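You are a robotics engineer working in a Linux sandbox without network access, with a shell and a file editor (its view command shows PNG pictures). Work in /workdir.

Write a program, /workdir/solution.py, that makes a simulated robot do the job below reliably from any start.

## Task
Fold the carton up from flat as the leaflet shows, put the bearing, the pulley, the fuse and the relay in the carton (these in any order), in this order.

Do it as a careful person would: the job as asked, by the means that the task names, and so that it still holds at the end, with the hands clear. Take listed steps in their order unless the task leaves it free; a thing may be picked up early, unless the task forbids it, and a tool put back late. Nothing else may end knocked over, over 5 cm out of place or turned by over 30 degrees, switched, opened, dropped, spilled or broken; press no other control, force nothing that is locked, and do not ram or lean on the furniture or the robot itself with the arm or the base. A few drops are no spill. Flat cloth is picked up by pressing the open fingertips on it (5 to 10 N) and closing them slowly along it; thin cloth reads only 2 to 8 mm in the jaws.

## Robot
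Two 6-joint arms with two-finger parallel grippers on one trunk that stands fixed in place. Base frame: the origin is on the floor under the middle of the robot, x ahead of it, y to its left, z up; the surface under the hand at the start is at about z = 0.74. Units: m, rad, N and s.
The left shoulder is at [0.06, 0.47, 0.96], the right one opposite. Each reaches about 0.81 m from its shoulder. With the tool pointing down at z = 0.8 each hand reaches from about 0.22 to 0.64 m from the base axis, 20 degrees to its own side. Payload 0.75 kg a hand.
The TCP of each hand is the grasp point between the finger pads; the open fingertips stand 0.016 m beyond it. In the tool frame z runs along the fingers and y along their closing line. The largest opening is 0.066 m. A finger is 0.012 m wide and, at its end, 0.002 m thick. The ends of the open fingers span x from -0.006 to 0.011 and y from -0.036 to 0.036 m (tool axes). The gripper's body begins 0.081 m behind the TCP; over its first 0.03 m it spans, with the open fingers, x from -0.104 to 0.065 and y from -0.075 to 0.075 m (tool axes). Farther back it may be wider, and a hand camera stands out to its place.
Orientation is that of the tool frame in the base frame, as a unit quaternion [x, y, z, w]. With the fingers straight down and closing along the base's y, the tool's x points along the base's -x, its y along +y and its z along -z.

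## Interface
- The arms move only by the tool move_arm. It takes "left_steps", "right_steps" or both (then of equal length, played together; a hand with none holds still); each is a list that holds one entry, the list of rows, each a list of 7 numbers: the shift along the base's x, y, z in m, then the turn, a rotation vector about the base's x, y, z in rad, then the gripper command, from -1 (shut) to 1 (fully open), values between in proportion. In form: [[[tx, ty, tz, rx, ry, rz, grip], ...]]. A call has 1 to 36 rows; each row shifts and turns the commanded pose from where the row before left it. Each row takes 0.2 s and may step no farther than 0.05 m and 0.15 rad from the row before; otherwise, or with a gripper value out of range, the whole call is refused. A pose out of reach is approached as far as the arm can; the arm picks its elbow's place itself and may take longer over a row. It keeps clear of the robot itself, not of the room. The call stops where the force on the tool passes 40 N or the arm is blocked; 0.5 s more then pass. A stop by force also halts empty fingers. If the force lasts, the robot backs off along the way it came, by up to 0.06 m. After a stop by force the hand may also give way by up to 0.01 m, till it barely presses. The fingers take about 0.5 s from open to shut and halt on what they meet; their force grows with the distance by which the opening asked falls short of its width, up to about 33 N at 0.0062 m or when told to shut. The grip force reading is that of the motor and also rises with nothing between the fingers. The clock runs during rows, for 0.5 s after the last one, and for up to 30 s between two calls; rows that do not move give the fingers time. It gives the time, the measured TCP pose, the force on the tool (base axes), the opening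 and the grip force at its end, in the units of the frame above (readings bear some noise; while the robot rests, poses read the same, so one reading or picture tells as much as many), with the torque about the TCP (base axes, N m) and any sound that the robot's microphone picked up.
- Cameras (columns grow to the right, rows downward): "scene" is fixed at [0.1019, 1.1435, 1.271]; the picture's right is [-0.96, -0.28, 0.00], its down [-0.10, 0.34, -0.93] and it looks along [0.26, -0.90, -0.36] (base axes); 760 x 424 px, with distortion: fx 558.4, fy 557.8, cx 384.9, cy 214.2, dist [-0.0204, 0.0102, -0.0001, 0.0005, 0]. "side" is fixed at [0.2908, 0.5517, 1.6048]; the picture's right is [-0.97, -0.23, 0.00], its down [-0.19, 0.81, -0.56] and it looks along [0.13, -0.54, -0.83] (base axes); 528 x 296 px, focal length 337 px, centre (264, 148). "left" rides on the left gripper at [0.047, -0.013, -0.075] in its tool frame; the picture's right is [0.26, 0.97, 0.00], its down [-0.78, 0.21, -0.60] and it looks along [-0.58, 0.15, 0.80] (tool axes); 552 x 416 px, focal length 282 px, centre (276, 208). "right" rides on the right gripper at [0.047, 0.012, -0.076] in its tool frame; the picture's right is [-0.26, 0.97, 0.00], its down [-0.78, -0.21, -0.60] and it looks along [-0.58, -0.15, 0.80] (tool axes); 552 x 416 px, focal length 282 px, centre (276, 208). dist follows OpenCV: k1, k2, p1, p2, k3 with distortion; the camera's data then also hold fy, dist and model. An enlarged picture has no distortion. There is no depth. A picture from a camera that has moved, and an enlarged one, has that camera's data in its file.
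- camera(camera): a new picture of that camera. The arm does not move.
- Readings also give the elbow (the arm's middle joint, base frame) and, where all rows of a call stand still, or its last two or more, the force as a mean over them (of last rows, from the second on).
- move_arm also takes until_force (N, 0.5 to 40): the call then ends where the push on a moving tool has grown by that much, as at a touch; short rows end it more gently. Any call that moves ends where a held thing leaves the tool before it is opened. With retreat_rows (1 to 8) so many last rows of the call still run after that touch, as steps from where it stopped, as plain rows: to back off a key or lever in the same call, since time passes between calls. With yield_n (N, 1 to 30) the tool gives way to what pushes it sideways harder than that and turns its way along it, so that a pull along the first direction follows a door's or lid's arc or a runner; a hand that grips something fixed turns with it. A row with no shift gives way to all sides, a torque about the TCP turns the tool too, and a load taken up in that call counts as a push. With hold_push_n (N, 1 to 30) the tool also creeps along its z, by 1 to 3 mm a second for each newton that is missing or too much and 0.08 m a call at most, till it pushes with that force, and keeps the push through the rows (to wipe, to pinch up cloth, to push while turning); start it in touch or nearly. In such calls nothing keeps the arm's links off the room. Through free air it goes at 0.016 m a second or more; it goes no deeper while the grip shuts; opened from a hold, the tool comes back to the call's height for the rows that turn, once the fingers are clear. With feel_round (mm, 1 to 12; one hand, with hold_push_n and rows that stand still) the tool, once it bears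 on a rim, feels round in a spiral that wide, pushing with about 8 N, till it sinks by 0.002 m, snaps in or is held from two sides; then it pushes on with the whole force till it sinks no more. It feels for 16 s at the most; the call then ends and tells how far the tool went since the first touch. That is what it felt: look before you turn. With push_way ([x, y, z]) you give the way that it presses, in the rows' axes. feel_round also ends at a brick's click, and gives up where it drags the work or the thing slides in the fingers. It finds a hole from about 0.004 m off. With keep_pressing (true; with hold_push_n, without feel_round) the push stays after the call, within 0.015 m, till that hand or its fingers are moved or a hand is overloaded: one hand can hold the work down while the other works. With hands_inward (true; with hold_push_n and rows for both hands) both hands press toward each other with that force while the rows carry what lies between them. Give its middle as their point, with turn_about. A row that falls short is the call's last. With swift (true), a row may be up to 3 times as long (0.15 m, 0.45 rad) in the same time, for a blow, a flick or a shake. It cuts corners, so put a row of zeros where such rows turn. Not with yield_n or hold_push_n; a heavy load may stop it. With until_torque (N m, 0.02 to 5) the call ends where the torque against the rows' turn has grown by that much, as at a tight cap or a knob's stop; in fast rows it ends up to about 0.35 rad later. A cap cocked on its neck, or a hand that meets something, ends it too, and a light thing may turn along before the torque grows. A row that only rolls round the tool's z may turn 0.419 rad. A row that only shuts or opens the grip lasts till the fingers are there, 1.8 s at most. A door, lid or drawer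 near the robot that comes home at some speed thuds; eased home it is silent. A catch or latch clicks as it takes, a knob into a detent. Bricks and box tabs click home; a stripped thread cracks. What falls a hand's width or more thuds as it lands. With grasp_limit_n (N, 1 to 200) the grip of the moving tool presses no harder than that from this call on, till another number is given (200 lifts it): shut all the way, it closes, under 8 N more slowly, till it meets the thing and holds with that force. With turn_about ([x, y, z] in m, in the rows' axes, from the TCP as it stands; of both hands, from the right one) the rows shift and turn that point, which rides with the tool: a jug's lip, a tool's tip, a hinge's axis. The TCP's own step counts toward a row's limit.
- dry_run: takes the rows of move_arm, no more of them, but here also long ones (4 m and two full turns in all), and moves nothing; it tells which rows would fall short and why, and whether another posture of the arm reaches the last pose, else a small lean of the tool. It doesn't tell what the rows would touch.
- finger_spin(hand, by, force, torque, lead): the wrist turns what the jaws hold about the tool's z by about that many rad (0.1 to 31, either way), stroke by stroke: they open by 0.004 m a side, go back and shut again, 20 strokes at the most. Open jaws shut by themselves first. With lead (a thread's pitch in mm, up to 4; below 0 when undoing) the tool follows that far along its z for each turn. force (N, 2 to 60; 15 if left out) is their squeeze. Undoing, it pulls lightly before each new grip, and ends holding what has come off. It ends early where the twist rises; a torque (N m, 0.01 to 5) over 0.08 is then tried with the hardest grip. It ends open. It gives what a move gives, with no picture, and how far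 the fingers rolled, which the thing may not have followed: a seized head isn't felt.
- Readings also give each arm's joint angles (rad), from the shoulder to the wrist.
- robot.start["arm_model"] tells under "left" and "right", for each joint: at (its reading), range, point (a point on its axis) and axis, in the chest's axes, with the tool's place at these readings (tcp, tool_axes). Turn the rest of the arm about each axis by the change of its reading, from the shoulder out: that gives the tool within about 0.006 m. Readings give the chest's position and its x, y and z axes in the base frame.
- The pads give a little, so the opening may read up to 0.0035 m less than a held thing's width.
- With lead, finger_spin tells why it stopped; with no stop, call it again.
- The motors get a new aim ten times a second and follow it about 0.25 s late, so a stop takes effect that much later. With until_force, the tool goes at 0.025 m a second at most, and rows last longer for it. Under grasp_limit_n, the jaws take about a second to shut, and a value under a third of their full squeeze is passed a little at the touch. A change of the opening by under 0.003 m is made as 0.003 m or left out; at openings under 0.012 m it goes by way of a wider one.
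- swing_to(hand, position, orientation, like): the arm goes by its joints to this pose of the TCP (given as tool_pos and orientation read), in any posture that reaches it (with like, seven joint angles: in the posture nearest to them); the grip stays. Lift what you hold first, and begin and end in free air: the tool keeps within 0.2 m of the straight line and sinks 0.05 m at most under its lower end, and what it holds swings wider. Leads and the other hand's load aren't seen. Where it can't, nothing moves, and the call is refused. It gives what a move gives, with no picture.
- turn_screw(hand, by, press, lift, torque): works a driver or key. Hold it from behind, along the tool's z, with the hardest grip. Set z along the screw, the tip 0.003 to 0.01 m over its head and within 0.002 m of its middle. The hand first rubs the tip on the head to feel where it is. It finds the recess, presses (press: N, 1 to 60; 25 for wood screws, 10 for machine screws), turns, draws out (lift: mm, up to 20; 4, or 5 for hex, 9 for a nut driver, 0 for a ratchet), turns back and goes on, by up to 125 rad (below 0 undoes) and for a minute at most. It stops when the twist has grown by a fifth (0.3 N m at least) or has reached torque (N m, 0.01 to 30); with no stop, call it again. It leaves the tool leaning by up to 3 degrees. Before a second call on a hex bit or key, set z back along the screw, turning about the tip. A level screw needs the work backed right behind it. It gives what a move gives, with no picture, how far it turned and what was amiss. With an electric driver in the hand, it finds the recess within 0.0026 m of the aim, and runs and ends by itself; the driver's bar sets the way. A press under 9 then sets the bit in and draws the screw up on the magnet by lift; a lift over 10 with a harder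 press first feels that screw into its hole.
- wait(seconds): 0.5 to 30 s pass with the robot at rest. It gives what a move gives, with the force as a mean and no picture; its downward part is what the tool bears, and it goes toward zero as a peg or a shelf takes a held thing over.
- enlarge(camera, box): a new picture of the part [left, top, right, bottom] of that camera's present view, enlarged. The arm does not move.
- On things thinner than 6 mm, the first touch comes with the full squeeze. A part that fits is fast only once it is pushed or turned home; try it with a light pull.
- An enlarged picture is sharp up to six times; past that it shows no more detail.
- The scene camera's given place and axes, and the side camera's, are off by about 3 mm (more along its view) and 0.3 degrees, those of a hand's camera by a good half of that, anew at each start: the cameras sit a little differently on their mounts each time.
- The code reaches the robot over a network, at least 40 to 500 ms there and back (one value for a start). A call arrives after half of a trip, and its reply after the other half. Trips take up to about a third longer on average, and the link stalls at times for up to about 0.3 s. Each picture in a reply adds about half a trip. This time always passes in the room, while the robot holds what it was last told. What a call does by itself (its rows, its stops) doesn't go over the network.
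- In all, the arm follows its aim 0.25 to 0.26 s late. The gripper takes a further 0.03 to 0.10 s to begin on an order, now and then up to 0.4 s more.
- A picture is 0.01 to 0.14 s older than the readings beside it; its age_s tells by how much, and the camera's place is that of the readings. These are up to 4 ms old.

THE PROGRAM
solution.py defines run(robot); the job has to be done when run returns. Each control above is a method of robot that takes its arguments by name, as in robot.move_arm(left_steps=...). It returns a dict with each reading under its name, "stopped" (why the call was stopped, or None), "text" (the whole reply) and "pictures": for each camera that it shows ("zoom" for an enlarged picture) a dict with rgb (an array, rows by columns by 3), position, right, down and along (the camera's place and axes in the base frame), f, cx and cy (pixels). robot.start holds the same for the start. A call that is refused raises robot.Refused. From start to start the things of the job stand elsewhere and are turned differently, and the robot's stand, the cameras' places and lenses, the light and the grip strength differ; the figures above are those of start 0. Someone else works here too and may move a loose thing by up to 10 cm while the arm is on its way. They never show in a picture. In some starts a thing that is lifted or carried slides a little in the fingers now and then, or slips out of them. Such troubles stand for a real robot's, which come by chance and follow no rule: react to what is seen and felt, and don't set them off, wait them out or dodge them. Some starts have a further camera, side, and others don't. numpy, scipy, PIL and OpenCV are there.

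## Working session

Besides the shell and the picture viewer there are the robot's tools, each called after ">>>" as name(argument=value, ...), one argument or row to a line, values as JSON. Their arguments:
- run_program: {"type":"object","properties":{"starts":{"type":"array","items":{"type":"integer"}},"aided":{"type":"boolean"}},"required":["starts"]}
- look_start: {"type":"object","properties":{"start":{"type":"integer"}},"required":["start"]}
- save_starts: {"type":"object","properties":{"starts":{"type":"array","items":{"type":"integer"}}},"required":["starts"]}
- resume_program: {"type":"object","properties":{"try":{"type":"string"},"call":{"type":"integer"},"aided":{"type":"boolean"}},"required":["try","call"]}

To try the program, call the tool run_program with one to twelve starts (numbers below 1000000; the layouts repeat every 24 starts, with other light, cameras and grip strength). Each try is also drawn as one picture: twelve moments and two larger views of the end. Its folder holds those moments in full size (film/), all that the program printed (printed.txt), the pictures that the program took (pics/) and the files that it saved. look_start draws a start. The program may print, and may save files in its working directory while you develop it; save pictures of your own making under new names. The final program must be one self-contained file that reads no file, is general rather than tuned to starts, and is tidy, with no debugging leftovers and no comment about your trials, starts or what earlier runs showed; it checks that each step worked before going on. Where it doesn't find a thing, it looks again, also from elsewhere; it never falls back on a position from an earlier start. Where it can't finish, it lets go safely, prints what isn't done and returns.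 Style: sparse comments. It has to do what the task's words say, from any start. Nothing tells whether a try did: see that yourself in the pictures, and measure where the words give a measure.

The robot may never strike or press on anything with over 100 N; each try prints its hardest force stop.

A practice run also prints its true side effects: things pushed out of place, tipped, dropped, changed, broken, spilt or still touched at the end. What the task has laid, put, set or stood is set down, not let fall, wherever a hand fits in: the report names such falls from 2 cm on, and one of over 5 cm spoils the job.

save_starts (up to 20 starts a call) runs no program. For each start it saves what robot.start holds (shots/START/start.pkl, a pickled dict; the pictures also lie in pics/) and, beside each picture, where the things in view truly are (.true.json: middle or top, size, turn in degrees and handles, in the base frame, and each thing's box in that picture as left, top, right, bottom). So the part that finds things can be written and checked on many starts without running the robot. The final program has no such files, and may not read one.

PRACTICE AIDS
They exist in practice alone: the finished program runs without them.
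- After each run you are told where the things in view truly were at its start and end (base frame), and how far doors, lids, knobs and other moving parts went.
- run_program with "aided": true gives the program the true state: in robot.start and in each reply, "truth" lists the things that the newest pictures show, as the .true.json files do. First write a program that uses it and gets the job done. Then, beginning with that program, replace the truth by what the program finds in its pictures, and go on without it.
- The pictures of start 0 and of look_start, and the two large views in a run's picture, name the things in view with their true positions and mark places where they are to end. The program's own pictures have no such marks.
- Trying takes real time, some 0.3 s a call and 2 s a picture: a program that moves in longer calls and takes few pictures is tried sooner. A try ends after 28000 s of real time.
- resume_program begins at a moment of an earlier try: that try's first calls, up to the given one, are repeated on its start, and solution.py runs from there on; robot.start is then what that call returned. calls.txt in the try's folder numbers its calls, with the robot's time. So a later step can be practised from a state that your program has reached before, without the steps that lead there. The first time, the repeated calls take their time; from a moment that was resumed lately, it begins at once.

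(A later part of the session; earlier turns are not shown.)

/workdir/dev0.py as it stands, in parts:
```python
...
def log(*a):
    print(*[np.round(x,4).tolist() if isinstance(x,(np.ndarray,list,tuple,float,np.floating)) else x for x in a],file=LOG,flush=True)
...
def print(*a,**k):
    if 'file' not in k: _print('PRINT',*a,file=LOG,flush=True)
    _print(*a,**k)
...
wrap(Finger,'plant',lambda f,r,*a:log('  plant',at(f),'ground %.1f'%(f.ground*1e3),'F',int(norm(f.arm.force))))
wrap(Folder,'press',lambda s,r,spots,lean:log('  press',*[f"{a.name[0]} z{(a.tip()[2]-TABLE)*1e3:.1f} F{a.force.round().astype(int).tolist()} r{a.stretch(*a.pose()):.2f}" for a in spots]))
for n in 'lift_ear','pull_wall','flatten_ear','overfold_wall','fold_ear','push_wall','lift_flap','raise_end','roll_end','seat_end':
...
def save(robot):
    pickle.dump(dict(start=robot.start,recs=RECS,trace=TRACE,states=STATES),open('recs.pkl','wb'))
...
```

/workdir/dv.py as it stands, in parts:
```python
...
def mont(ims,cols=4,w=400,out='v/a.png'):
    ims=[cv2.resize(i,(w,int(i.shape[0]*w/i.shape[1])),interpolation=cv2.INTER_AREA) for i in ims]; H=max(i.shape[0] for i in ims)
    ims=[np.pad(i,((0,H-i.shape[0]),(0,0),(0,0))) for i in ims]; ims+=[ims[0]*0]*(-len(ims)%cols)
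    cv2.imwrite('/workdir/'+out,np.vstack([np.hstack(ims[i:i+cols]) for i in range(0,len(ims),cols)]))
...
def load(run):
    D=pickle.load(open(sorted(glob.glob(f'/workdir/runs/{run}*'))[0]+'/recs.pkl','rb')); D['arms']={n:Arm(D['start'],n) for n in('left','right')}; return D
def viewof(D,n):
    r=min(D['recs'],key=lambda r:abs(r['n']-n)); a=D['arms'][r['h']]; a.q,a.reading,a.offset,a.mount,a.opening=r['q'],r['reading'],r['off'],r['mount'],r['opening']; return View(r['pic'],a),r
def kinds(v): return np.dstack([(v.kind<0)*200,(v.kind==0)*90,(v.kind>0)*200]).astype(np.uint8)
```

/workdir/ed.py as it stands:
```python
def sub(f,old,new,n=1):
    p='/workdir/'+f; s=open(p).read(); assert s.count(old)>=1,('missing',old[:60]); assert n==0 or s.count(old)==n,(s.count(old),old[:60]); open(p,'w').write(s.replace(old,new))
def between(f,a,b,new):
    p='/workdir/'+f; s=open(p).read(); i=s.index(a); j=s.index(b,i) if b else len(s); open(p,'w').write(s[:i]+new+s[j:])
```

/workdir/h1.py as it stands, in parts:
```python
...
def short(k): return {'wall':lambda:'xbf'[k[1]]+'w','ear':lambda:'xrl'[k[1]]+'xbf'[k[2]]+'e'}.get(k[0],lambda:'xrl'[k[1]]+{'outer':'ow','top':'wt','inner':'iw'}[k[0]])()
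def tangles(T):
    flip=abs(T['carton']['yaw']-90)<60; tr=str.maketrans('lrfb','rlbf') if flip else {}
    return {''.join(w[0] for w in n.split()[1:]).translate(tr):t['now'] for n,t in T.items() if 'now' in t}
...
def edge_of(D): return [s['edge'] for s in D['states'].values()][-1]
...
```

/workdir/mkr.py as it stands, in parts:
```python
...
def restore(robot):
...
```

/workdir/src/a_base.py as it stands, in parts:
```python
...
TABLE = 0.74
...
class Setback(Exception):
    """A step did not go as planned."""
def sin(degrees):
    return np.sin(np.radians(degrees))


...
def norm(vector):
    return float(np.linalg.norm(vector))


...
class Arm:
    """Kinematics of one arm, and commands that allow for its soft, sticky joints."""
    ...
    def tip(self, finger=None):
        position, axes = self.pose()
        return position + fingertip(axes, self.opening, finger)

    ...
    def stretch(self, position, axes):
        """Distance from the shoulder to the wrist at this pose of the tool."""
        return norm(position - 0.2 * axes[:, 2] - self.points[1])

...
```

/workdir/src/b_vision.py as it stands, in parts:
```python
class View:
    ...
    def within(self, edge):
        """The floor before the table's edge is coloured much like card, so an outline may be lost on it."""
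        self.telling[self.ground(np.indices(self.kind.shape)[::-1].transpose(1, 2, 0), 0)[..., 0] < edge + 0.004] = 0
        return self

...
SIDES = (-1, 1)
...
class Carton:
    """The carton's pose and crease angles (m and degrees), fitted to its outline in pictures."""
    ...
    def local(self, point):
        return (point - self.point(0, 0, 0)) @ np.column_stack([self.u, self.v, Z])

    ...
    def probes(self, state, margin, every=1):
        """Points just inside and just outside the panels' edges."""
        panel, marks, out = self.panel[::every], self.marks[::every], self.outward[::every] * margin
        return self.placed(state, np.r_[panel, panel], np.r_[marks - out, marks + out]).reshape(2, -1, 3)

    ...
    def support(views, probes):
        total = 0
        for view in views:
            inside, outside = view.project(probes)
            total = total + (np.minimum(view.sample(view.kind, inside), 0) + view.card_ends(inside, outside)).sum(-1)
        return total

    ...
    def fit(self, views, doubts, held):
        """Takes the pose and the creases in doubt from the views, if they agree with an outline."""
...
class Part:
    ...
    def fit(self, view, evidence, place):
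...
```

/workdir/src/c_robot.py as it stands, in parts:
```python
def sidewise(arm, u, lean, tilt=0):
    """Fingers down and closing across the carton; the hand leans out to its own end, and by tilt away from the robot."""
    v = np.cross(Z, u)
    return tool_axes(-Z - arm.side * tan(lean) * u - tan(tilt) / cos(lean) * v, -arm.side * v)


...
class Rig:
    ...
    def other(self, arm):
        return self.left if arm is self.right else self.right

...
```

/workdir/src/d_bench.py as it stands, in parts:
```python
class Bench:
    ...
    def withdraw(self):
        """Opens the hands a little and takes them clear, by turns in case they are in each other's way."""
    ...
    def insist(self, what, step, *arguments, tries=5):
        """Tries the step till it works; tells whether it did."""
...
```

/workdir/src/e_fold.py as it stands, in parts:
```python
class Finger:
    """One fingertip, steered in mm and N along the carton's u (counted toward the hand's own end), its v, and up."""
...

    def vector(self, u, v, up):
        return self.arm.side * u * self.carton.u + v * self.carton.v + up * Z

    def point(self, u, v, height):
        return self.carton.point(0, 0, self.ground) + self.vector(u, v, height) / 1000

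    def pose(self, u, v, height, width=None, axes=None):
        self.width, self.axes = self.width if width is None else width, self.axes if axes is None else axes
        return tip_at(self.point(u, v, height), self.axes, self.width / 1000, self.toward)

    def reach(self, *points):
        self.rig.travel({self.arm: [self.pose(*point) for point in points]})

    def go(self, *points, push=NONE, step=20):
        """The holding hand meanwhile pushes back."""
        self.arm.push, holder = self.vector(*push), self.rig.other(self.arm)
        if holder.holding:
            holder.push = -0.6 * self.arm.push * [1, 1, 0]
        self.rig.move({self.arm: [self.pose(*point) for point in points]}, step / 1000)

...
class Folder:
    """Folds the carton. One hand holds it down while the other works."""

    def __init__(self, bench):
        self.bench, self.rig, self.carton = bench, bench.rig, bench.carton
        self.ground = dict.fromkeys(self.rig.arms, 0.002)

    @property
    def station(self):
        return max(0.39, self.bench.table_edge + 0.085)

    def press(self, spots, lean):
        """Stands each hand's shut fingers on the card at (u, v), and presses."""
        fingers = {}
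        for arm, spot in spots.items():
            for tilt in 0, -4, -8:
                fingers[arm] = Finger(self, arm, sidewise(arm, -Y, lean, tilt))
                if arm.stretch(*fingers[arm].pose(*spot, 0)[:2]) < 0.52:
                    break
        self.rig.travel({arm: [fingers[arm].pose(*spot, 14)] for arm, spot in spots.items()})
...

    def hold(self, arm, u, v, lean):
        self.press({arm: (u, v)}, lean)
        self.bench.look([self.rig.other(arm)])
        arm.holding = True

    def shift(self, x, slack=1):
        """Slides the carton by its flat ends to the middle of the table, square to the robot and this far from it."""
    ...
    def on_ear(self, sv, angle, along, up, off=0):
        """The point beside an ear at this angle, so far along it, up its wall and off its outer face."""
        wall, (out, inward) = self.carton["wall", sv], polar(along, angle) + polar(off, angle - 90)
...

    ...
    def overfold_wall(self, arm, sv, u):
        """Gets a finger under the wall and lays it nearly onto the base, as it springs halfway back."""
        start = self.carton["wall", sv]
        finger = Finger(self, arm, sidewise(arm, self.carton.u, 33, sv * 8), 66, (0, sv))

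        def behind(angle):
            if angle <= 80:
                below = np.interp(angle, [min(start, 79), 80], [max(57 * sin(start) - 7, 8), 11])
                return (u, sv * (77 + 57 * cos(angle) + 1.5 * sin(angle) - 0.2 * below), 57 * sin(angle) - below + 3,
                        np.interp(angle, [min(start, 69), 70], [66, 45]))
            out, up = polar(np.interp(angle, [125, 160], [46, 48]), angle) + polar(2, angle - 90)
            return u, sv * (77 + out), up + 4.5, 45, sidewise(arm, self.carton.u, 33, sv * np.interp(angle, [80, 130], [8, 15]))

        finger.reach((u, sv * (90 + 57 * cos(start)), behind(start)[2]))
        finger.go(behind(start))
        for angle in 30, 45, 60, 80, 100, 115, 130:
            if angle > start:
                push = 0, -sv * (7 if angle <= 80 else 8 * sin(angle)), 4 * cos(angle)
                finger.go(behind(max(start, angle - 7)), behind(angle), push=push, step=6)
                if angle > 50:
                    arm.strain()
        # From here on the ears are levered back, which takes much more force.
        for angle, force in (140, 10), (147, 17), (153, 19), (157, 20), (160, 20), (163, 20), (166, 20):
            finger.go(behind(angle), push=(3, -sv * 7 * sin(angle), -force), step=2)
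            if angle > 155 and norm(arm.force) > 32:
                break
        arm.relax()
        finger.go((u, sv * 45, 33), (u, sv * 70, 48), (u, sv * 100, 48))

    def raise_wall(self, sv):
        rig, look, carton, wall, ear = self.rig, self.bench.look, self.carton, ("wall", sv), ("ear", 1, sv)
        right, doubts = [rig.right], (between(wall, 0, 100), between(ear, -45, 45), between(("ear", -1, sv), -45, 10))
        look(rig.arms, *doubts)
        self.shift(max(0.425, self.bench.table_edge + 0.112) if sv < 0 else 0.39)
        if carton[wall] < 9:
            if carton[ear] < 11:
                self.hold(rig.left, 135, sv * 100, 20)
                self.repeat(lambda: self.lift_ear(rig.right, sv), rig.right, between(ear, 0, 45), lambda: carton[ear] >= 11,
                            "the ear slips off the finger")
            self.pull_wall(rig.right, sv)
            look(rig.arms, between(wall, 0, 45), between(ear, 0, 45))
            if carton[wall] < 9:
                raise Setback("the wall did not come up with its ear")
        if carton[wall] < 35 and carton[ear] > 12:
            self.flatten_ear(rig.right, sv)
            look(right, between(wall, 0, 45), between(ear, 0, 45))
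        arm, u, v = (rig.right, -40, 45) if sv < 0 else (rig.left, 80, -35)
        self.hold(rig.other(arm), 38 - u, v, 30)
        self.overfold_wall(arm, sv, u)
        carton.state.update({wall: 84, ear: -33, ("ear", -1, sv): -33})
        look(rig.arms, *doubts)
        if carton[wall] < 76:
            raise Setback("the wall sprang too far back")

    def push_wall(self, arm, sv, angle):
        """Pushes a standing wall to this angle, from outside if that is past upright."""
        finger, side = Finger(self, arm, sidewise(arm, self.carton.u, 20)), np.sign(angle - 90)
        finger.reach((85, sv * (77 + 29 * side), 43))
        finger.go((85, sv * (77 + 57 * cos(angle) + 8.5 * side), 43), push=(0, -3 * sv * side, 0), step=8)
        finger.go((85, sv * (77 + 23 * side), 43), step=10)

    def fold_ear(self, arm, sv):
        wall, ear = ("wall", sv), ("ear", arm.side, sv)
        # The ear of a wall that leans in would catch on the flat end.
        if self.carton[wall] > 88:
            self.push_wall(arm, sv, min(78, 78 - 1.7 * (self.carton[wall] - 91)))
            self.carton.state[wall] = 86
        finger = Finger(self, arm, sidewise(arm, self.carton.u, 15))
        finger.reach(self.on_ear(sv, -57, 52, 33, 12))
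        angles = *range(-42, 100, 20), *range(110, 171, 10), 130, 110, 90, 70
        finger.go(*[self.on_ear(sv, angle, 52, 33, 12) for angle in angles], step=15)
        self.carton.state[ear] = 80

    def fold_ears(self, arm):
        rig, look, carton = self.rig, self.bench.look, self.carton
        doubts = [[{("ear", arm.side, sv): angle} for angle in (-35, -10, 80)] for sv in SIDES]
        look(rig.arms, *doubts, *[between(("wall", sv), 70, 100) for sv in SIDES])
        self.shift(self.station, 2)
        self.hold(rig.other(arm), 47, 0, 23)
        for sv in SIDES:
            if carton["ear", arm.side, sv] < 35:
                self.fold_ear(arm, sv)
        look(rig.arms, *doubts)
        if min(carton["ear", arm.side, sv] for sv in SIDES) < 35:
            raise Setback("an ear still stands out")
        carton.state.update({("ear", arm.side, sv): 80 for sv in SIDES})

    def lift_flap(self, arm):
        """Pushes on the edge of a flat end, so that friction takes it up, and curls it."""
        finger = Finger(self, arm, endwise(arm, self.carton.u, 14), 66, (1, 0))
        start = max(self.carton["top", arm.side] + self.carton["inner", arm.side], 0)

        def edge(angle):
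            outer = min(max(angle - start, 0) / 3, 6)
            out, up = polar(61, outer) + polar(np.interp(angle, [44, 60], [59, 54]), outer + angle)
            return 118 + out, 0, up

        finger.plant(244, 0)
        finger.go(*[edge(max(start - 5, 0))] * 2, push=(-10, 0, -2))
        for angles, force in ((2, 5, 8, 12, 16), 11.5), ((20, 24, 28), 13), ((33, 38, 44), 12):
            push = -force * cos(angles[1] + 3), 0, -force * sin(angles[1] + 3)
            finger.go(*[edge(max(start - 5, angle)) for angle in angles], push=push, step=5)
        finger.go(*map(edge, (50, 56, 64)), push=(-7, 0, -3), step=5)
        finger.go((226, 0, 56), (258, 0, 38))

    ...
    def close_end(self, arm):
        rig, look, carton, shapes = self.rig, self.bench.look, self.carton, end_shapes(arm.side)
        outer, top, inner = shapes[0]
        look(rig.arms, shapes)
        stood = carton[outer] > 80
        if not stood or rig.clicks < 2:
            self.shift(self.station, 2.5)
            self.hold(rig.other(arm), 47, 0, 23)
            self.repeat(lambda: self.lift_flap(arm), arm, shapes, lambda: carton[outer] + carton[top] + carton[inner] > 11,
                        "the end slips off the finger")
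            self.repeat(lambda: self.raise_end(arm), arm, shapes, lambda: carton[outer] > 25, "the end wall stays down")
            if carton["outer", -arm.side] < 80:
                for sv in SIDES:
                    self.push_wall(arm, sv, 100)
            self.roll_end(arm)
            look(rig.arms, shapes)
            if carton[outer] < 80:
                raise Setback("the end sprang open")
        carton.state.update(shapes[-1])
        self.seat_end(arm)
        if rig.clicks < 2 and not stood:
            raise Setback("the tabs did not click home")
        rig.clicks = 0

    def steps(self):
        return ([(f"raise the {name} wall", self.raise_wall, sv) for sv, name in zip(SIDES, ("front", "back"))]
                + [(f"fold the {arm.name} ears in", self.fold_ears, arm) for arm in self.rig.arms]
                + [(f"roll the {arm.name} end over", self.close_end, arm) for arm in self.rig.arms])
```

```bash
cd /workdir; grep -n "angle, force" -A4 old/v55/e_fold.py; sed -n '/fold the left ears/,$p' runs/061_start13/log.txt | cut -c1-200 | head -120
```

```text
== 222 fold the left ears in
222 look lr [391, -3] -0.1 z1.5 q0.94 n501 lfe=-40 lbe=-33 fw=93 bw=92 | c=[392, -7] -1 bw=93 fw=93 lbe=-34 lfe=-42 rbe=-38 rfe=-42
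222 look lr [391, -3] -0.1 z1.5 q0.94 n500 | c=[392, -7] -1 
  press r z3.2 F[0, 0, 15] r0.47
227 look l [392, -2] -0.2 z0.8 q0.96 n244 | c=[393, -6] -1 
    [85, -84, 43] at [85, -78, 46] w0 [13, -10, -4] 16 fw=84 lfe=-40 rfe=-43
    [85, -54, 43] at [86, -54, 43] w0 [-6, 6, 2] 15 
230 push_wall left -1 74.269  | 
    [144, -35, 36] at [144, -35, 37] w0 [7, -7, -5] 16 bw=92 fw=93 lfe=5 rfe=-42
232 fold_ear left -1  | 
    [85, 82, 43] at [91, 87, 44] w0 [-10, 8, 2] 18 
    [85, 54, 43] at [84, 54, 44] w0 [11, -9, -5] 18 
235 push_wall left 1 76.6968  | 
    [144, 35, 36] at [144, 35, 37] w0 [9, -6, -4] 18 
237 fold_ear left 1  | 
240 look lr [418, -19] -9.7 z0.9 q0.92 n509 lfe=81 lbe=-29 | c=[419, -23] -10 bw=92 fw=93 lbe=-34 lfe=5 rbe=-38 rfe=-42
PRINT Trying to fold the left ears in: an ear still stands out.
245 look lr [418, -20] -9.8 z1.5 q0.94 n429 lfe=83 lbe=-33 fw=93 bw=91 | c=[419, -23] -10 bw=92 fw=93 lbe=-34 lfe=5 rbe=-38 rfe=-42
245 look lr [418, -20] -9.8 z1.5 q0.94 n429 | c=[419, -23] -10 
  press l z4.1 F[-5, 4, 20] r0.42 r z3.1 F[-1, -2, 16] r0.40
253 look lr [392, -2] -1.4 z1.4 q0.93 n459 | c=[393, -6] -2 
  press r z3.0 F[0, -1, 19] r0.48
258 look l [393, -1] -1.4 z0.9 q0.90 n222 | c=[394, -5] -2 
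    [85, 81, 43] at [88, 82, 45] w0 [-14, 10, 6] 16 bw=83 fw=92 lfe=-5 rbe=-41
    [85, 54, 43] at [85, 56, 43] w0 [11, -9, -4] 17 bw=84
261 push_wall left 1 77.7913  | 
    [144, 35, 36] at [144, 36, 36] w0 [10, -6, -4] 16 bw=87 lbe=78 lfe=-4
263 fold_ear left 1  | 
266 look lr [396, -2] -3.4 z1.1 q0.92 n435 lfe=85 lbe=83 | c=[397, -6] -4 bw=87 fw=92 lbe=78 lfe=-4 rbe=-39 rfe=-42
== 266 fold the right ears in
266 look lr [396, -2] -3.4 z1.0 q0.91 n436 rfe=-42 rbe=-38 fw=91 bw=86 | c=[397, -6] -4 bw=87 fw=92 lbe=78 lfe=-4 rbe=-39 rfe=-42
266 look lr [396, -2] -3.4 z1.0 q0.92 n436 | c=[397, -6] -4 
  press l z4.2 F[-4, 4, 16] r0.48
271 look r [397, -3] -3.5 z0.5 q0.95 n189 | c=[398, -7] -4 
    [85, -81, 43] at [84, -78, 44] w0 [10, 9, -4] 16 fw=82 rfe=-36
    [85, -54, 43] at [86, -54, 43] w0 [-6, -7, 2] 15 fw=83
274 push_wall right -1 77.6616  | 
    [144, -35, 36] at [143, -34, 36] w0 [7, 7, -5] 16 fw=88 rfe=80
276 fold_ear right -1  | 
    [144, 35, 36] at [145, 36, 36] w0 [6, 6, -5] 16 bw=84 rbe=81
278 fold_ear right 1  | 
281 look lr [396, -2] -3.5 z0.6 q0.92 n364 rfe=82 rbe=85 | c=[397, -5] -4 bw=84 fw=88 lbe=78 lfe=-4 rbe=81 rfe=80
== 281 roll the left end over
281 look lr [396, -2] -3.5 z0.5 q0.93 n364 low=0 lwt=7 liw=-7 | c=[397, -5] -4 bw=84 fw=88 lbe=78 lfe=-4 rbe=81 rfe=80
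281 look lr [396, -2] -3.5 z0.5 q0.92 n364 | c=[397, -5] -4 
  press r z3.2 F[-7, -6, 18] r0.48
286 look l [397, 0] -3.3 z0.5 q0.92 n171 | c=[398, -4] -4 
286 look l [397, 0] -3.3 z0.5 q0.92 n171 low=-0 lwt=7 liw=-6 | c=[398, -4] -4 bw=84 fw=88 lbe=78 lfe=-4 rbe=81 rfe=80
  plant [246, -4, 0] ground 0.3 F 16
    [238, 0, 0] at [237, -2, 0] w66 [-9, 12, 8] 20 
    [234, 0, 26] at [233, -2, 25] w66 [-1, 10, -5] 21 liw=10 low=3 lwt=10
    [228, 0, 39] at [227, -2, 36] w66 [0, 9, -3] 22 liw=15 lwt=16
    [217, 0, 52] at [212, -5, 47] w66 [0, 4, -5] 18 liw=14 lwt=37
    [197, 0, 57] at [190, -5, 56] w66 [-7, 8, 2] 19 lwt=59
    [258, 0, 38] at [255, 1, 38] w66 [1, -1, 4] 18 lwt=26 low=0 liw=0
294 lift_flap left  | 
296 look l [398, 0] -3.4 z0.4 q0.91 n181 low=1 lwt=24 liw=-1 | c=[398, -4] -4 bw=84 fw=88 lbe=78 lfe=-4 lwt=26 rbe=81 rfe=80
296 look l [398, 0] -3.5 z0.4 q0.91 n180 low=2 lwt=23 liw=-0 | c=[398, -4] -4 bw=84 fw=88 lbe=78 lfe=-4 lwt=26 rbe=81 rfe=80
    [178, 0, 6] at [180, 0, 4] w66 [-5, 6, 2] 20 liw=3 low=3 lwt=35
    [162, 0, 25] at [177, 5, 20] w66 [1, 8, -14] 25 lwt=41 row=3 liw=0
    [147, 0, 42] at [175, 12, 31] w66 [1, 15, -13] 30 lwt=42 row=5
    [127, 0, 50] at [171, 24, 38] w66 [-7, 25, -3] 36 lwt=44 row=6
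    [210, 0, 75] at [207, 0, 75] w66 [8, -4, -6] 15 lwt=26 low=0 row=0
302 raise_end left  | 
304 look l [398, 0] -3.6 z0.8 q0.82 n167 low=9 lwt=9 liw=1 | c=[402, -6] -4 bw=84 fw=88 lbe=78 lfe=-4 lwt=26 rbe=81 rfe=80
    [178, 0, 6] at [179, -1, 4] w66 [-7, 6, 3] 15 liw=3 low=3 lwt=35
    [162, 0, 25] at [176, 5, 20] w66 [0, 9, -12] 21 lfe=-3 lwt=42 row=3
    [147, 0, 42] at [174, 10, 31] w66 [0, 15, -13] 29 lwt=44 row=5 liw=0
    [127, 0, 50] at [170, 23, 38] w66 [-8, 24, -2] 34 lwt=46 row=6
    [210, 0, 75] at [208, 1, 76] w66 [8, -4, -5] 14 lwt=26 rbe=80 low=0 row=0
310 raise_end left  | 
312 look l [398, 0] -3.6 z1.0 q0.75 n167 low=14 lwt=5 liw=-2 | c=[404, -6] -4 bw=84 fw=88 lbe=78 lfe=-3 lwt=26 rbe=80 rfe=80
    [178, 0, 6] at [178, 0, 4] w66 [-7, 6, 4] 13 liw=3 lwt=35
    [162, 0, 25] at [175, 4, 19] w66 [0, 7, -13] 21 lwt=41 row=3
    [147, 0, 42] at [173, 10, 31] w66 [0, 14, -13] 25 lwt=44 row=5 liw=0
    [127, 0, 50] at [170, 23, 38] w66 [-8, 26, -2] 30 lwt=46 row=6
    [210, 0, 75] at [209, 1, 74] w66 [8, -4, -6] 13 lwt=26 row=0
318 raise_end left  | 
320 look l [399, 0] -3.6 z1.2 q0.80 n168 low=8 lwt=13 liw=2 | c=[404, -9] -4 bw=84 fw=88 lbe=78 lfe=-3 lwt=26 rbe=80 rfe=80
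PRINT Trying to roll the left end over: the end wall stays down.
326 look lr [403, -5] -3.4 z0.6 q0.95 n395 low=2 lwt=23 liw=-1 | c=[404, -9] -4 bw=84 fw=88 lbe=78 lfe=-3 lwt=26 rbe=80 rfe=80
326 look lr [403, -5] -3.4 z0.6 q0.96 n396 | c=[404, -9] -4 
  press r z2.9 F[-2, -2, 17] r0.48
331 look l [404, -5] -3.2 z0.4 q0.91 n178 | c=[404, -8] -4 
331 look l [404, -5] -3.2 z0.4 q0.92 n177 low=2 lwt=21 liw=-0 | c=[404, -8] -4 bw=84 fw=88 lbe=78 lfe=-3 lwt=26 rbe=80 rfe=80
331 look l [404, -5] -3.2 z0.4 q0.91 n177 low=2 lwt=21 liw=-0 | c=[404, -8] -4 bw=84 fw=88 lbe=78 lfe=-3 lwt=26 rbe=80 rfe=80
    [178, 0, 6] at [181, 1, 5] w66 [-7, 7, 4] 18 lbe=77 liw=3 lwt=37
    [162, 0, 25] at [178, 6, 18] w66 [1, 10, -13] 24 lwt=43 row=3 liw=0
    [147, 0, 42] at [176, 13, 31] w66 [1, 16, -13] 28 lwt=46 row=5
    [127, 0, 50] at [172, 27, 39] w66 [-8, 26, -2] 32 lwt=47 row=7 lfe=0
    [210, 0, 75] at [209, 0, 76] w66 [7, -3, -5] 16 lwt=26 row=0
337 raise_end left  | 
339 look l [404, -5] -3.3 z0.9 q0.89 n179 low=2 lwt=23 liw=0 | c=[407, -11] -4 bw=84 fw=88 lbe=77 lwt=26 rbe=80 rfe=80
    [178, 0, 6] at [179, -1, 4] w66 [-6, 7, 4] 16 liw=3 lwt=36
    [162, 0, 25] at [176, 6, 19] w66 [0, 9, -13] 22 lwt=42 row=3
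    [147, 0, 42] at [175, 11, 31] w66 [1, 16, -13] 26 lwt=46 row=5 liw=0
    [127, 0, 50] at [171, 24, 37] w66 [-7, 25, -2] 29 lwt=47 row=6
    [210, 0, 75] at [208, 0, 75] w66 [7, -3, -6] 19 lwt=26 row=0
345 raise_end left  | 
347 look l [405, -5] -3.3 z1.2 q0.79 n168 low=7 lwt=17 liw=-1 | c=[409, -12] -4 bw=84 fw=88 lbe=77 lwt=26 rbe=80 rfe=80
    [178, 0, 6] at [179, 0, 5] w66 [-8, 7, 4] 17 liw=3 lwt=36
    [162, 0, 25] at [176, 6, 20] w66 [-2, 10, -12] 23 lwt=43 row=3 liw=0
    [147, 0, 42] at [174, 12, 32] w66 [1, 15, -13] 26 lwt=49 row=5
    [127, 0, 50] at [170, 25, 39] w66 [-7, 24, -2] 28 lwt=56 row=6
    [210, 0, 75] at [208, 0, 75] w66 [8, -3, -4] 15 lwt=27 row=0
353 raise_end left  | 
355 look l [405, -5] -3.3 z1.1 q0.74 n168 low=14 lwt=3 liw=4 | c=[412, -14] -4 bw=84 fw=88 lbe=77 lwt=27 rbe=80 rfe=80
PRINT Trying to roll the left end over: the end wall stays down.
361 look lr [411, -10] -3.1 z0.5 q0.94 n399 low=2 lwt=27 liw=-5 | c=[413, -14] -4 bw=84 fw=88 lbe=77 lwt=27 rbe=80 rfe=80
361 look lr [411, -9] -3.1 z0.5 q0.94 n399 | c=[413, -14] -4 
  press l z4.4 F[-2, 4, 17] r0.41 r z3.2 F[0, -2, 17] r0.40
369 look lr [393, -1] -1.1 z0.5 q0.96 n396 | c=[394, -4] -2 
  press r z3.0 F[-2, -3, 18] r0.48
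374 look l [395, 1] -0.9 z0.4 q0.92 n180 | c=[395, -3] -2 
374 look l [395, 1] -0.9 z0.3 q0.93 n181 low=2 lwt=22 liw=1 | c=[395, -3] -2 bw=84 fw=88 lbe=77 lwt=27 rbe=80 rfe=80
374 look l [395, 1] -0.9 z0.3 q0.92 n181 low=2 lwt=21 liw=1 | c=[395, -3] -2 bw=84 fw=88 lbe=77 lwt=27 rbe=80 rfe=80
    [178, 0, 6] at [180, 2, 2] w66 [-7, 7, 2] 18 liw=3 lwt=37
    [162, 0, 25] at [178, 9, 19] w66 [-1, 10, -14] 25 lwt=43 row=3 liw=0
    [147, 0, 42] at [176, 15, 30] w66 [0, 17, -13] 31 lwt=45 row=5
    [127, 0, 50] at [171, 29, 38] w66 [-7, 28, -3] 32 lwt=46 row=7
```

```bash
cd /workdir; cat h1.py; cat dv.py | head -40; cat ed.py; grep -h -B3 -A0 "== .* \(fold the right ears\|roll the left end\)" runs/05[4-8]*/log.txt runs/061*/log.txt | grep look | cut -c1-110 | head -50
```

```text
# offline replay of looks: python3 h1.py RUN... ; prints errors against truth
from dv import *
def short(k): return {'wall':lambda:'xbf'[k[1]]+'w','ear':lambda:'xrl'[k[1]]+'xbf'[k[2]]+'e'}.get(k[0],lambda:'xrl'[k[1]]+{'outer':'ow','top':'wt','inner':'iw'}[k[0]])()
def tangles(T):
    flip=abs(T['carton']['yaw']-90)<60; tr=str.maketrans('lrfb','rlbf') if flip else {}
    return {''.join(w[0] for w in n.split()[1:]).translate(tr):t['now'] for n,t in T.items() if 'now' in t}
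SH=[0]
_r=Carton.refine
def rf(s,*a):
    r=_r(s,*a); SH[0]=r[2]; return r
Carton.refine=rf
def edge_of(D): return [s['edge'] for s in D['states'].values()][-1]
def replay(D,i,doubts=None,narms=None,verbose=False):
    r=D['recs'][i]; narms=narms or r['narms']; doubts=r['doubts'] if doubts is None else doubts
    views=[viewof(D,x['n'])[0].within(edge_of(D)) for x in D['recs'][i-narms+1:i+1]]
    C=Carton(); C.state=dict(r['state']); ok=C.fit(views,doubts,narms==1); T=r['truth']; A=tangles(T)
    e=(np.array([C['x'],C['y']])-T['carton']['centre'][:2])*1e3
    bad=[f"{short(k)}={C[k]:.0f}/{A[short(k)]:.0f}" for d in doubts for k in d[0] if verbose or (abs(C[k]-A[short(k)])>6 and k[0] not in('top','inner'))]
    return ok,SH[0],e,(C['yaw']-T['carton']['yaw'])%180,bad,C,views
if __name__=='__main__':
  for run in sys.argv[1:]:
    D=load(run); out=[]; R=[(r['n'],r['narms'],*replay(D,i)[:5]) for i,r in enumerate(D['recs']) if 'doubts' in r]
    med=np.median([x[4] for x in R],0)
    for n,na,ok,q,e,y,bad in R:
        if not ok or q<0.85 or norm(e-med)>2 or bad: out.append(f"{n}/{na}{'' if ok else ' FAIL'} q{q:.2f} e{norm(e-med):.0f} "+' '.join(bad))
    print(run,len(R),med.round(1),' | '.join(out))
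import pickle,json,glob,time,sys
exec(''.join(open(f).read() for f in sorted(glob.glob('/workdir/src/[a-z]_*.py'))))
def draw(C,view,state,matches=None):
    im=view.picture['rgb'][...,::-1].copy()
    for p in C.polygons(state): cv2.polylines(im,[np.clip(view.project(p)*8,-3e4,3e4).round().astype(np.int32)],True,(0,0,255),1,cv2.LINE_AA,3)
    if matches is not None:
        for p in matches[2]: cv2.circle(im,tuple(int(round(x)) for x in p),1,(0,255,0),-1)
    return im
def mont(ims,cols=4,w=400,out='v/a.png'):
    ims=[cv2.resize(i,(w,int(i.shape[0]*w/i.shape[1])),interpolation=cv2.INTER_AREA) for i in ims]; H=max(i.shape[0] for i in ims)
    ims=[np.pad(i,((0,H-i.shape[0]),(0,0),(0,0))) for i in ims]; ims+=[ims[0]*0]*(-len(ims)%cols)
    cv2.imwrite('/workdir/'+out,np.vstack([np.hstack(ims[i:i+cols]) for i in range(0,len(ims),cols)]))
np.set_printoptions(suppress=True,linewidth=170,precision=2)
def load(run):
    D=pickle.load(open(sorted(glob.glob(f'/workdir/runs/{run}*'))[0]+'/recs.pkl','rb')); D['arms']={n:Arm(D['start'],n) for n in('left','right')}; return D
def viewof(D,n):
    r=min(D['recs'],key=lambda r:abs(r['n']-n)); a=D['arms'][r['h']]; a.q,a.reading,a.offset,a.mount,a.opening=r['q'],r['reading'],r['off'],r['mount'],r['opening']; return View(r['pic'],a),r
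def kinds(v): return np.dstack([(v.kind<0)*200,(v.kind==0)*90,(v.kind>0)*200]).astype(np.uint8)
def sub(f,old,new,n=1):
    p='/workdir/'+f; s=open(p).read(); assert s.count(old)>=1,('missing',old[:60]); assert n==0 or s.count(old)==n,(s.count(old),old[:60]); open(p,'w').write(s.replace(old,new))
def between(f,a,b,new):
    p='/workdir/'+f; s=open(p).read(); i=s.index(a); j=s.index(b,i) if b else len(s); open(p,'w').write(s[:i]+new+s[j:])
215 look lr [391, -3] 0.8 z1.4 q0.98 n457 lfe=78 lbe=82 | c=[397, -5] 1 bw=82 fw=83 lbe=78 lfe=80 rbe=-33 rfe=
227 look lr [391, -3] 0.7 z0.9 q0.99 n383 rfe=78 rbe=76 | c=[397, -5] 1 bw=78 fw=80 lbe=78 lfe=80 rbe=79 rfe=8
226 look lr [395, -4] 0.0 z1.5 q0.97 n439 lfe=81 lbe=80 | c=[399, -4] 0 bw=85 fw=83 lbe=77 lfe=81 rbe=-33 rfe=
238 look lr [395, -4] -0.1 z1.0 q0.97 n357 rfe=78 rbe=79 | c=[400, -5] 0 bw=80 fw=80 lbe=77 lfe=81 rbe=79 rfe=
216 look lr [423, 0] 0.2 z0.6 q0.96 n377 lfe=81 lbe=82 | c=[427, -4] 0 bw=82 fw=81 lbe=79 lfe=80 rbe=-32 rfe=-
242 look lr [434, 1] 1.8 z0.3 q0.97 n338 rfe=83 rbe=81 | c=[438, -3] 1 bw=78 fw=77 lbe=79 lfe=79 rbe=78 rfe=80
226 look lr [393, -4] 0.5 z1.3 q0.97 n467 lfe=78 lbe=81 | c=[391, -1] 1 bw=82 fw=83 lbe=80 lfe=79 rbe=-32 rfe=
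237 look lr [395, -6] 0.6 z0.8 q0.97 n379 rfe=55 rbe=78 | c=[393, -3] 1 bw=79 fw=78 lbe=80 lfe=79 rbe=79 rfe=8
216 look lr [395, -3] -4.0 z1.2 q0.95 n443 lfe=77 lbe=82 | c=[399, -3] -3 bw=85 fw=83 lbe=77 lfe=82 rbe=-34 rf
228 look lr [395, -4] -4.1 z0.7 q0.96 n378 rfe=81 rbe=78 | c=[399, -3] -3 bw=79 fw=83 lbe=77 lfe=82 rbe=80 rfe
233 look lr [392, -2] -1.3 z1.0 q0.96 n402 lfe=68 lbe=84 | c=[392, -9] -2 bw=83 fw=75 lbe=78 lfe=82 rbe=-33 rf
245 look lr [393, -3] -1.5 z0.7 q0.95 n335 rfe=78 rbe=76 | c=[393, -10] -2 bw=76 fw=78 lbe=78 lfe=82 rbe=80 rf
206 look lr [395, 4] 0.4 z0.9 q0.96 n412 lfe=77 lbe=83 | c=[402, 6] 0 bw=83 fw=82 lbe=79 lfe=79 rbe=-34 rfe=-3
218 look lr [396, 4] 0.4 z0.6 q0.99 n358 rfe=81 rbe=81 | c=[402, 6] 0 bw=77 fw=80 lbe=79 lfe=79 rbe=80 rfe=80
199 look lr [398, -1] -0.6 z1.0 q0.97 n417 lfe=80 lbe=84 | c=[405, -3] -1 bw=83 fw=82 lbe=78 lfe=80 rbe=-34 rf
211 look lr [399, -1] -0.6 z1.0 q0.99 n363 rfe=82 rbe=83 | c=[406, -3] -1 bw=79 fw=81 lbe=78 lfe=80 rbe=79 rfe
225 look lr [399, 5] 0.6 z0.9 q0.96 n454 lfe=80 lbe=85 | c=[401, 8] 1 bw=83 fw=83 lbe=79 lfe=80 rbe=-33 rfe=-3
237 look lr [399, 6] 0.5 z0.7 q0.97 n379 rfe=83 rbe=83 | c=[400, 10] 1 bw=76 fw=81 lbe=79 lfe=80 rbe=78 rfe=80
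220 look lr [390, -6] 1.6 z1.2 q0.94 n402 lfe=76 lbe=86 | c=[393, -8] 2 bw=84 fw=80 lbe=78 lfe=82 rbe=-36 rfe=
232 look lr [390, -7] 1.6 z0.8 q0.96 n331 rfe=80 rbe=81 | c=[394, -9] 2 bw=80 fw=81 lbe=78 lfe=82 rbe=81 rfe=8
248 look lr [394, 3] -2.6 z1.0 q0.96 n462 lfe=82 lbe=84 | c=[398, 7] -3 bw=83 fw=77 lbe=79 lfe=79 rbe=-35 rfe=
260 look lr [395, 2] -2.6 z0.7 q0.98 n378 rfe=81 rbe=84 | c=[398, 7] -3 bw=79 fw=73 lbe=79 lfe=79 rbe=79 rfe=7
232 look lr [394, 3] 0.8 z0.9 q0.98 n458 lfe=85 lbe=84 | c=[396, 3] 1 bw=82 fw=83 lbe=79 lfe=79 rbe=-33 rfe=-3
244 look lr [395, 2] 0.8 z0.3 q0.98 n380 rfe=84 rbe=82 | c=[396, 3] 1 bw=78 fw=80 lbe=79 lfe=79 rbe=78 rfe=81
185 look lr [400, -3] 0.5 z1.3 q0.96 n452 lfe=81 lbe=80 | c=[402, -1] 1 bw=83 fw=83 lbe=79 lfe=80 rbe=-35 rfe=
197 look lr [400, -3] 0.5 z0.6 q0.98 n375 rfe=81 rbe=81 | c=[402, -1] 1 bw=79 fw=83 lbe=79 lfe=80 rbe=80 rfe=8
222 look lr [394, 3] -3.1 z0.9 q0.97 n386 lfe=78 lbe=85 | c=[397, 3] -3 bw=87 fw=84 lbe=79 lfe=81 rbe=-40 rfe=
233 look lr [395, 3] -3.1 z0.5 q0.98 n342 rfe=82 rbe=83 | c=[398, 3] -3 bw=84 fw=83 lbe=79 lfe=81 rbe=81 rfe=8
215 look lr [402, 2] -1.3 z0.7 q0.96 n378 lfe=73 lbe=80 | c=[404, -3] -2 bw=87 fw=82 lbe=78 lfe=81 rbe=-38 rfe
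227 look lr [402, 1] -1.3 z0.6 q0.98 n312 rfe=79 rbe=82 | c=[404, -4] -2 bw=83 fw=81 lbe=78 lfe=81 rbe=81 rfe=
266 look lr [396, -2] -3.4 z1.1 q0.92 n435 lfe=85 lbe=83 | c=[397, -6] -4 bw=87 fw=92 lbe=78 lfe=-4 rbe=-39 rf
281 look lr [396, -2] -3.5 z0.6 q0.92 n364 rfe=82 rbe=85 | c=[397, -5] -4 bw=84 fw=88 lbe=78 lfe=-4 rbe=81 rfe
206 look lr [396, 2] -1.8 z1.4 q0.97 n459 lfe=77 lbe=83 | c=[393, 8] -1 bw=86 fw=86 lbe=79 lfe=74 rbe=-38 rfe=
218 look lr [398, 0] -1.8 z0.9 q0.98 n376 rfe=83 rbe=85 | c=[394, 6] -1 bw=83 fw=83 lbe=79 lfe=74 rbe=81 rfe=8
228 look lr [403, -1] -3.3 z0.6 q0.91 n470 lfe=82 lbe=83 | c=[404, 0] -4 bw=87 fw=84 lbe=76 lfe=82 rbe=-39 rfe
239 look lr [405, -3] -3.1 z0.4 q0.95 n380 rfe=82 rbe=83 | c=[406, -2] -4 bw=84 fw=82 lbe=76 lfe=82 rbe=80 rfe
252 look lr [401, -4] -3.8 z1.0 q0.96 n445 lfe=84 lbe=83 | c=[404, 0] -4 bw=87 fw=84 lbe=76 lfe=83 rbe=-37 rfe
265 look lr [401, -4] -3.7 z0.7 q0.97 n378 rfe=81 rbe=84 | c=[404, 0] -4 bw=83 fw=82 lbe=76 lfe=83 rbe=80 rfe=
```

```bash
cd /workdir; cat > h2.py <<'EOF'
from h1 import *
import os
CH=(-45,-33,-20,-8,0,8,80)
for d in sorted(glob.glob('runs/05[458]*')+glob.glob('runs/061*')):
    run=os.path.basename(d); D=load(run+'')
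    if os.path.basename(sorted(glob.glob(f'/workdir/runs/{run}*'))[0])!=run: continue
    out=[]
    for i,r in enumerate(D['recs']):
        if 'doubts' in r and r['doubts'] and len(r['doubts'])==2 and all(list(x[0])[0][0]=='ear' for x in r['doubts']) and r['narms']==2:
            views=[viewof(D,x['n'])[0].within(edge_of(D)) for x in D['recs'][i-1:i+1]]
            C=Carton(); C.state=dict(r['state']); C.fit(views,r['doubts'],False); A=tangles(r['truth'])
            for x in r['doubts']:
                k=list(x[0])[0]
                s=C.support(views,np.stack([C.probes({**C.state,k:a},0.004) for a in CH],1))
                s=s-s[-1]
                out.append(f"{short(k)}{A[short(k)]:.0f}:{s[:-1].max():.0f}@{CH[s[:-1].argmax()]}")
    print(run,'%.2f'%edge_of(D),*out)
EOF
python3 h2.py
python3 - <<'EOF'
from h1 import *
D=load('061_start13'); ims=[]
for n in (239,240):
    v,r=viewof(D,n); ims+= [v.picture['rgb'][...,::-1],kinds(v)]
mont(ims,2,552)
EOF
```

```text
054_start19 0.21
055_start0 0.20
055_start15 0.34
055_start21 0.21
055_start3 0.24
055_start5 0.29 lfe80:-3@-45 lbe78:-43@8 lfe81:-3@8 lbe78:-56@8
055_start8 0.29
058_start1 0.29
058_start10 0.24
058_start2 0.29
058_start6 0.24
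058_start7 0.20
058_start9 0.20
061_start11 0.29
061_start12 0.29
061_start13 0.24 lfe5:-3@8 lbe-34:13@-20
061_start14 0.21
061_start16 0.24
061_start6 0.24
```

View /workdir/v/a.png

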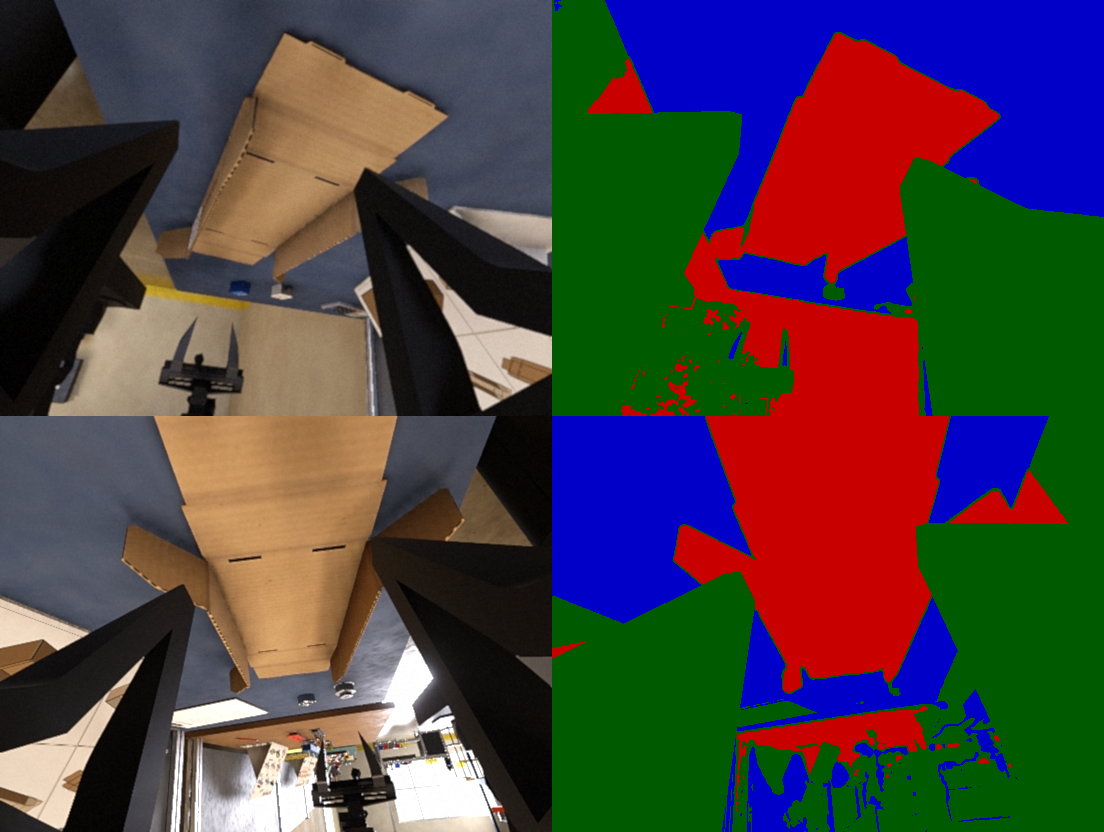

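```bash
cd /workdir; cat > h2.py <<'EOF'
from h1 import *
import os
from multiprocessing import Pool
CH=(-45,-33,-20,-8,0,8,80)
def one(d):
    run=os.path.basename(d); D=pickle.load(open(d+'/recs.pkl','rb')); D['arms']={n:Arm(D['start'],n) for n in('left','right')}
    out=[]
    for i,r in enumerate(D['recs']):
        if 'doubts' in r and r['narms']==2:
            A=tangles(r['truth'])
            ks=[('ear',su,sv) for su in SIDES for sv in SIDES if A[short(('wall',sv))]>60 and A[short(('ear',su,sv))]>-15 and A[short(('top',su))]<5 and A[short(('outer',su))]<5]
            if not ks: continue
            views=[viewof(D,x['n'])[0].within(edge_of(D)) for x in D['recs'][i-1:i+1]]
            C=Carton(); C.state=dict(r['state']); C.fit(views,r['doubts'],False)
            for k in ks:
                s=C.support(views,np.stack([C.probes({**C.state,k:a},0.004) for a in CH],1))
                s=s-s[-1]
                if A[short(k)]<60 or s[:-1].max()>-8: out.append(f"{r['n']}{short(k)}{A[short(k)]:.0f}:{s[:-1].max():.0f}@{CH[s[:-1].argmax()]}")
                else: out.append('.')
    return ' '.join([run,'%.2f'%edge_of(D),*out])
with Pool(4) as p: print('\n'.join(p.map(one,sorted(glob.glob('runs/05[458]*')+glob.glob('runs/061*')))))
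EOF
python3 h2.py
```

```text
054_start19 0.21 215lfe80:-7@8 . . . 227rfe80:-4@8 . . . . . . .
055_start0 0.20 226lfe81:-2@8 . 238lfe81:-6@8 . . . . . . .
055_start15 0.34 216lfe80:-1@-8 . 230lfe79:-7@-20 . 230rfe-12:18@-8 . . . . 287rfe80:-1@-45 . 296rfe80:1@-45 .
055_start21 0.21 . . 237lfe79:-5@8 . 237rfe81:-5@8 . . . . .
055_start3 0.24 216lfe82:-2@8 . . . . . . . . .
055_start5 0.29 202lfe80:-3@-45 . 207lfe80:-6@-45 . 219lfe81:-3@8 . 224lfe81:-5@-45 . . . . . . . . . . . . . . . 376rfe79:-5@-45 . 384rfe79:-1@-45 .
055_start8 0.29 . . . . . . . . . . . .
058_start1 0.29 . . . . . . . . . . . .
058_start10 0.24 184lbe-0:12@0 184rbe9:16@-45 193lbe-0:35@0 193rbe9:26@8 . . . . . . . . . . . .
058_start2 0.29 220lfe82:1@-45 . 232lfe82:-6@-45 . . . . . . .
058_start6 0.24 . . . . . . . . . . . . . . . . 379rfe77:8@8 379rbe78:-2@8
058_start7 0.20 . . . . . . . . . .
058_start9 0.20 185lfe80:1@8 . . . . . . . . .
061_start11 0.29 . . . . . . . . . .
061_start12 0.29 215lfe81:0@-45 . 227lfe81:-5@-45 . . . . . . .
061_start13 0.24 240lfe5:-3@8 245lfe5:10@8 253lfe-5:-2@-8 266lfe-4:-1@-8 . 281lfe-4:15@0 . . . . . . . . . . . . .
061_start14 0.21 . . 218lfe74:-6@8 . . . . . . .
061_start16 0.24 . . . . . . . . . . . . . .
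061_start6 0.24 . . . . . . . . . .
```

```bash
cd /workdir; mkdir -p old/v61; cp src/* old/v61/; python3 - <<'EOF'
from ed import *
f='src/e_fold.py'
sub(f,'''        for angle, force in (140, 10), (147, 17), (153, 19), (157, 20), (160, 20), (163, 20), (166, 20):
            finger.go(behind(angle), push=(3, -sv * 7 * sin(angle), -force), step=2)
            if angle > 155 and norm(arm.force) > 32:
                break
''','''        for angle, force in (140, 10), (147, 17), (153, 19), (157, 20), (160, 20), (163, 20), (166, 20):
            finger.go(behind(angle), push=(3, -sv * 7 * sin(angle), -force), step=2)
            if angle > 155 and (finger.height < (20 if sv < 0 else 23) or norm(arm.force) > 32):
                break
''')
sub(f,'''    def vector(self, u, v, up):''','''    @property
    def height(self):
        return 1000 * (self.arm.tip(self.toward)[2] - TABLE - self.ground)

    def vector(self, u, v, up):''')
sub(f,"if carton[wall] < 76:","if carton[wall] < 80:")
between(f,"    def push_wall","    def lift_flap",'''    def fold_ear(self, arm, sv):
        rig, look, carton, wall, ear = self.rig, self.bench.look, self.carton, ("wall", sv), ("ear", arm.side, sv)
        doubt = [{ear: angle} for angle in (-35, -10, 0, 80)]
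        look(rig.arms, doubt)
        self.shift(self.station, 2)
        # The holding fingers also keep the wall from leaning in, or its ear would catch on the flat end.
        self.hold(rig.other(arm), 47, sv * 50, 23, between(wall, 70, 100))
        finger = Finger(self, arm, sidewise(arm, carton.u, 15))
        root = finger.point(115, sv * 77, 0)
        finger.reach(self.on_ear(sv, -57, 52, 33, 12))
        angles = *range(-42, 100, 20), *range(110, 171, 10), 130, 110, 90, 70
        finger.go(*[self.on_ear(sv, angle, 52, 33, 12) for angle in angles], step=15)
        carton.state[ear] = 80
        look(rig.arms, doubt)
        if norm(finger.point(115, sv * 77, 0) - root) > 0.008:
            raise Setback("the ear caught and dragged the carton along")
        if carton[ear] < 35:
            raise Setback("the ear still stands out")
        carton.state[ear] = 80

    def push_wall(self, arm, sv):
        """Pushes a standing wall past upright; the friction in its crease then keeps it some degrees farther in."""
        finger = Finger(self, arm, sidewise(arm, self.carton.u, 20))
        finger.reach((85, sv * 106, 43))
        finger.go((85, sv * 75.5, 43), push=(0, -3 * sv, 0), step=8)
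        finger.go((85, sv * 100, 43), step=10)

''')
sub(f,"self.push_wall(arm, sv, 100)","self.push_wall(arm, sv)")
sub(f,'''    def hold(self, arm, u, v, lean):
        self.press({arm: (u, v)}, lean)
        self.bench.look([self.rig.other(arm)])''','''    def hold(self, arm, u, v, lean, *doubts):
        self.press({arm: (u, v)}, lean)
        self.bench.look([self.rig.other(arm)], *doubts)''')
sub(f,'''        return ([(f"raise the {name} wall", self.raise_wall, sv) for sv, name in zip(SIDES, ("front", "back"))]
                + [(f"fold the {arm.name} ears in", self.fold_ears, arm) for arm in self.rig.arms]
''','''        walls = {"front": -1, "back": 1}.items()
        return ([(f"raise the {name} wall", self.raise_wall, sv) for name, sv in walls]
                + [(f"fold the {arm.name} {name} ear in", self.fold_ear, arm, sv) for arm in self.rig.arms for name, sv in walls]
''')
sub(f,'''        look(rig.arms, shapes)
        stood = carton[outer] > 80
''','''
        def stands():
            look(rig.arms, shapes)
            return carton[outer] > (62 if rig.clicks >= 2 else 80)

        stood = stands()
''')
sub(f,'''            look(rig.arms, shapes)
            if carton[outer] < 80:
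                raise Setback("the end sprang open")''','''            if not stands():
                raise Setback("the end sprang open")''')
sub('dev0.py',"lambda s,r,spots,lean:log('  press',*[f\"{a.name[0]} z{(a.tip()[2]-TABLE)*1e3:.1f} F{a.force.round().astype(int).tolist()} r{a.stretch(*a.pose()):.2f}\" for a in spots])","lambda s,r,spots,lean:log('  press',*[f\"{a.name[0]} z{(a.tip()[2]-TABLE)*1e3:.1f} v{s.carton.local(a.tip())[1]*1e3:.0f} F{a.force.round().astype(int).tolist()} r{a.stretch(*a.pose()):.2f}\" for a in spots],angles())")
EOF
cat > y1.py <<'EOF'
def run(robot):
    b,k=restore(robot); VERBOSE[0]=2
    try:
        for s in Folder(b).steps()[2:]:
            if not b.insist(*s,tries=3): break
        b.withdraw()
    finally: save(robot)
EOF
python3 mkr.py 061_start13 222 y1.py
```

```text
runs/061_start13
219 388.3 s move_arm
220 392.4 s move_arm
221 392.7 s camera
222 393.3 s camera
223 397.5 s move_arm
224 399.0 s move_arm
225 400.0 s move_arm
```

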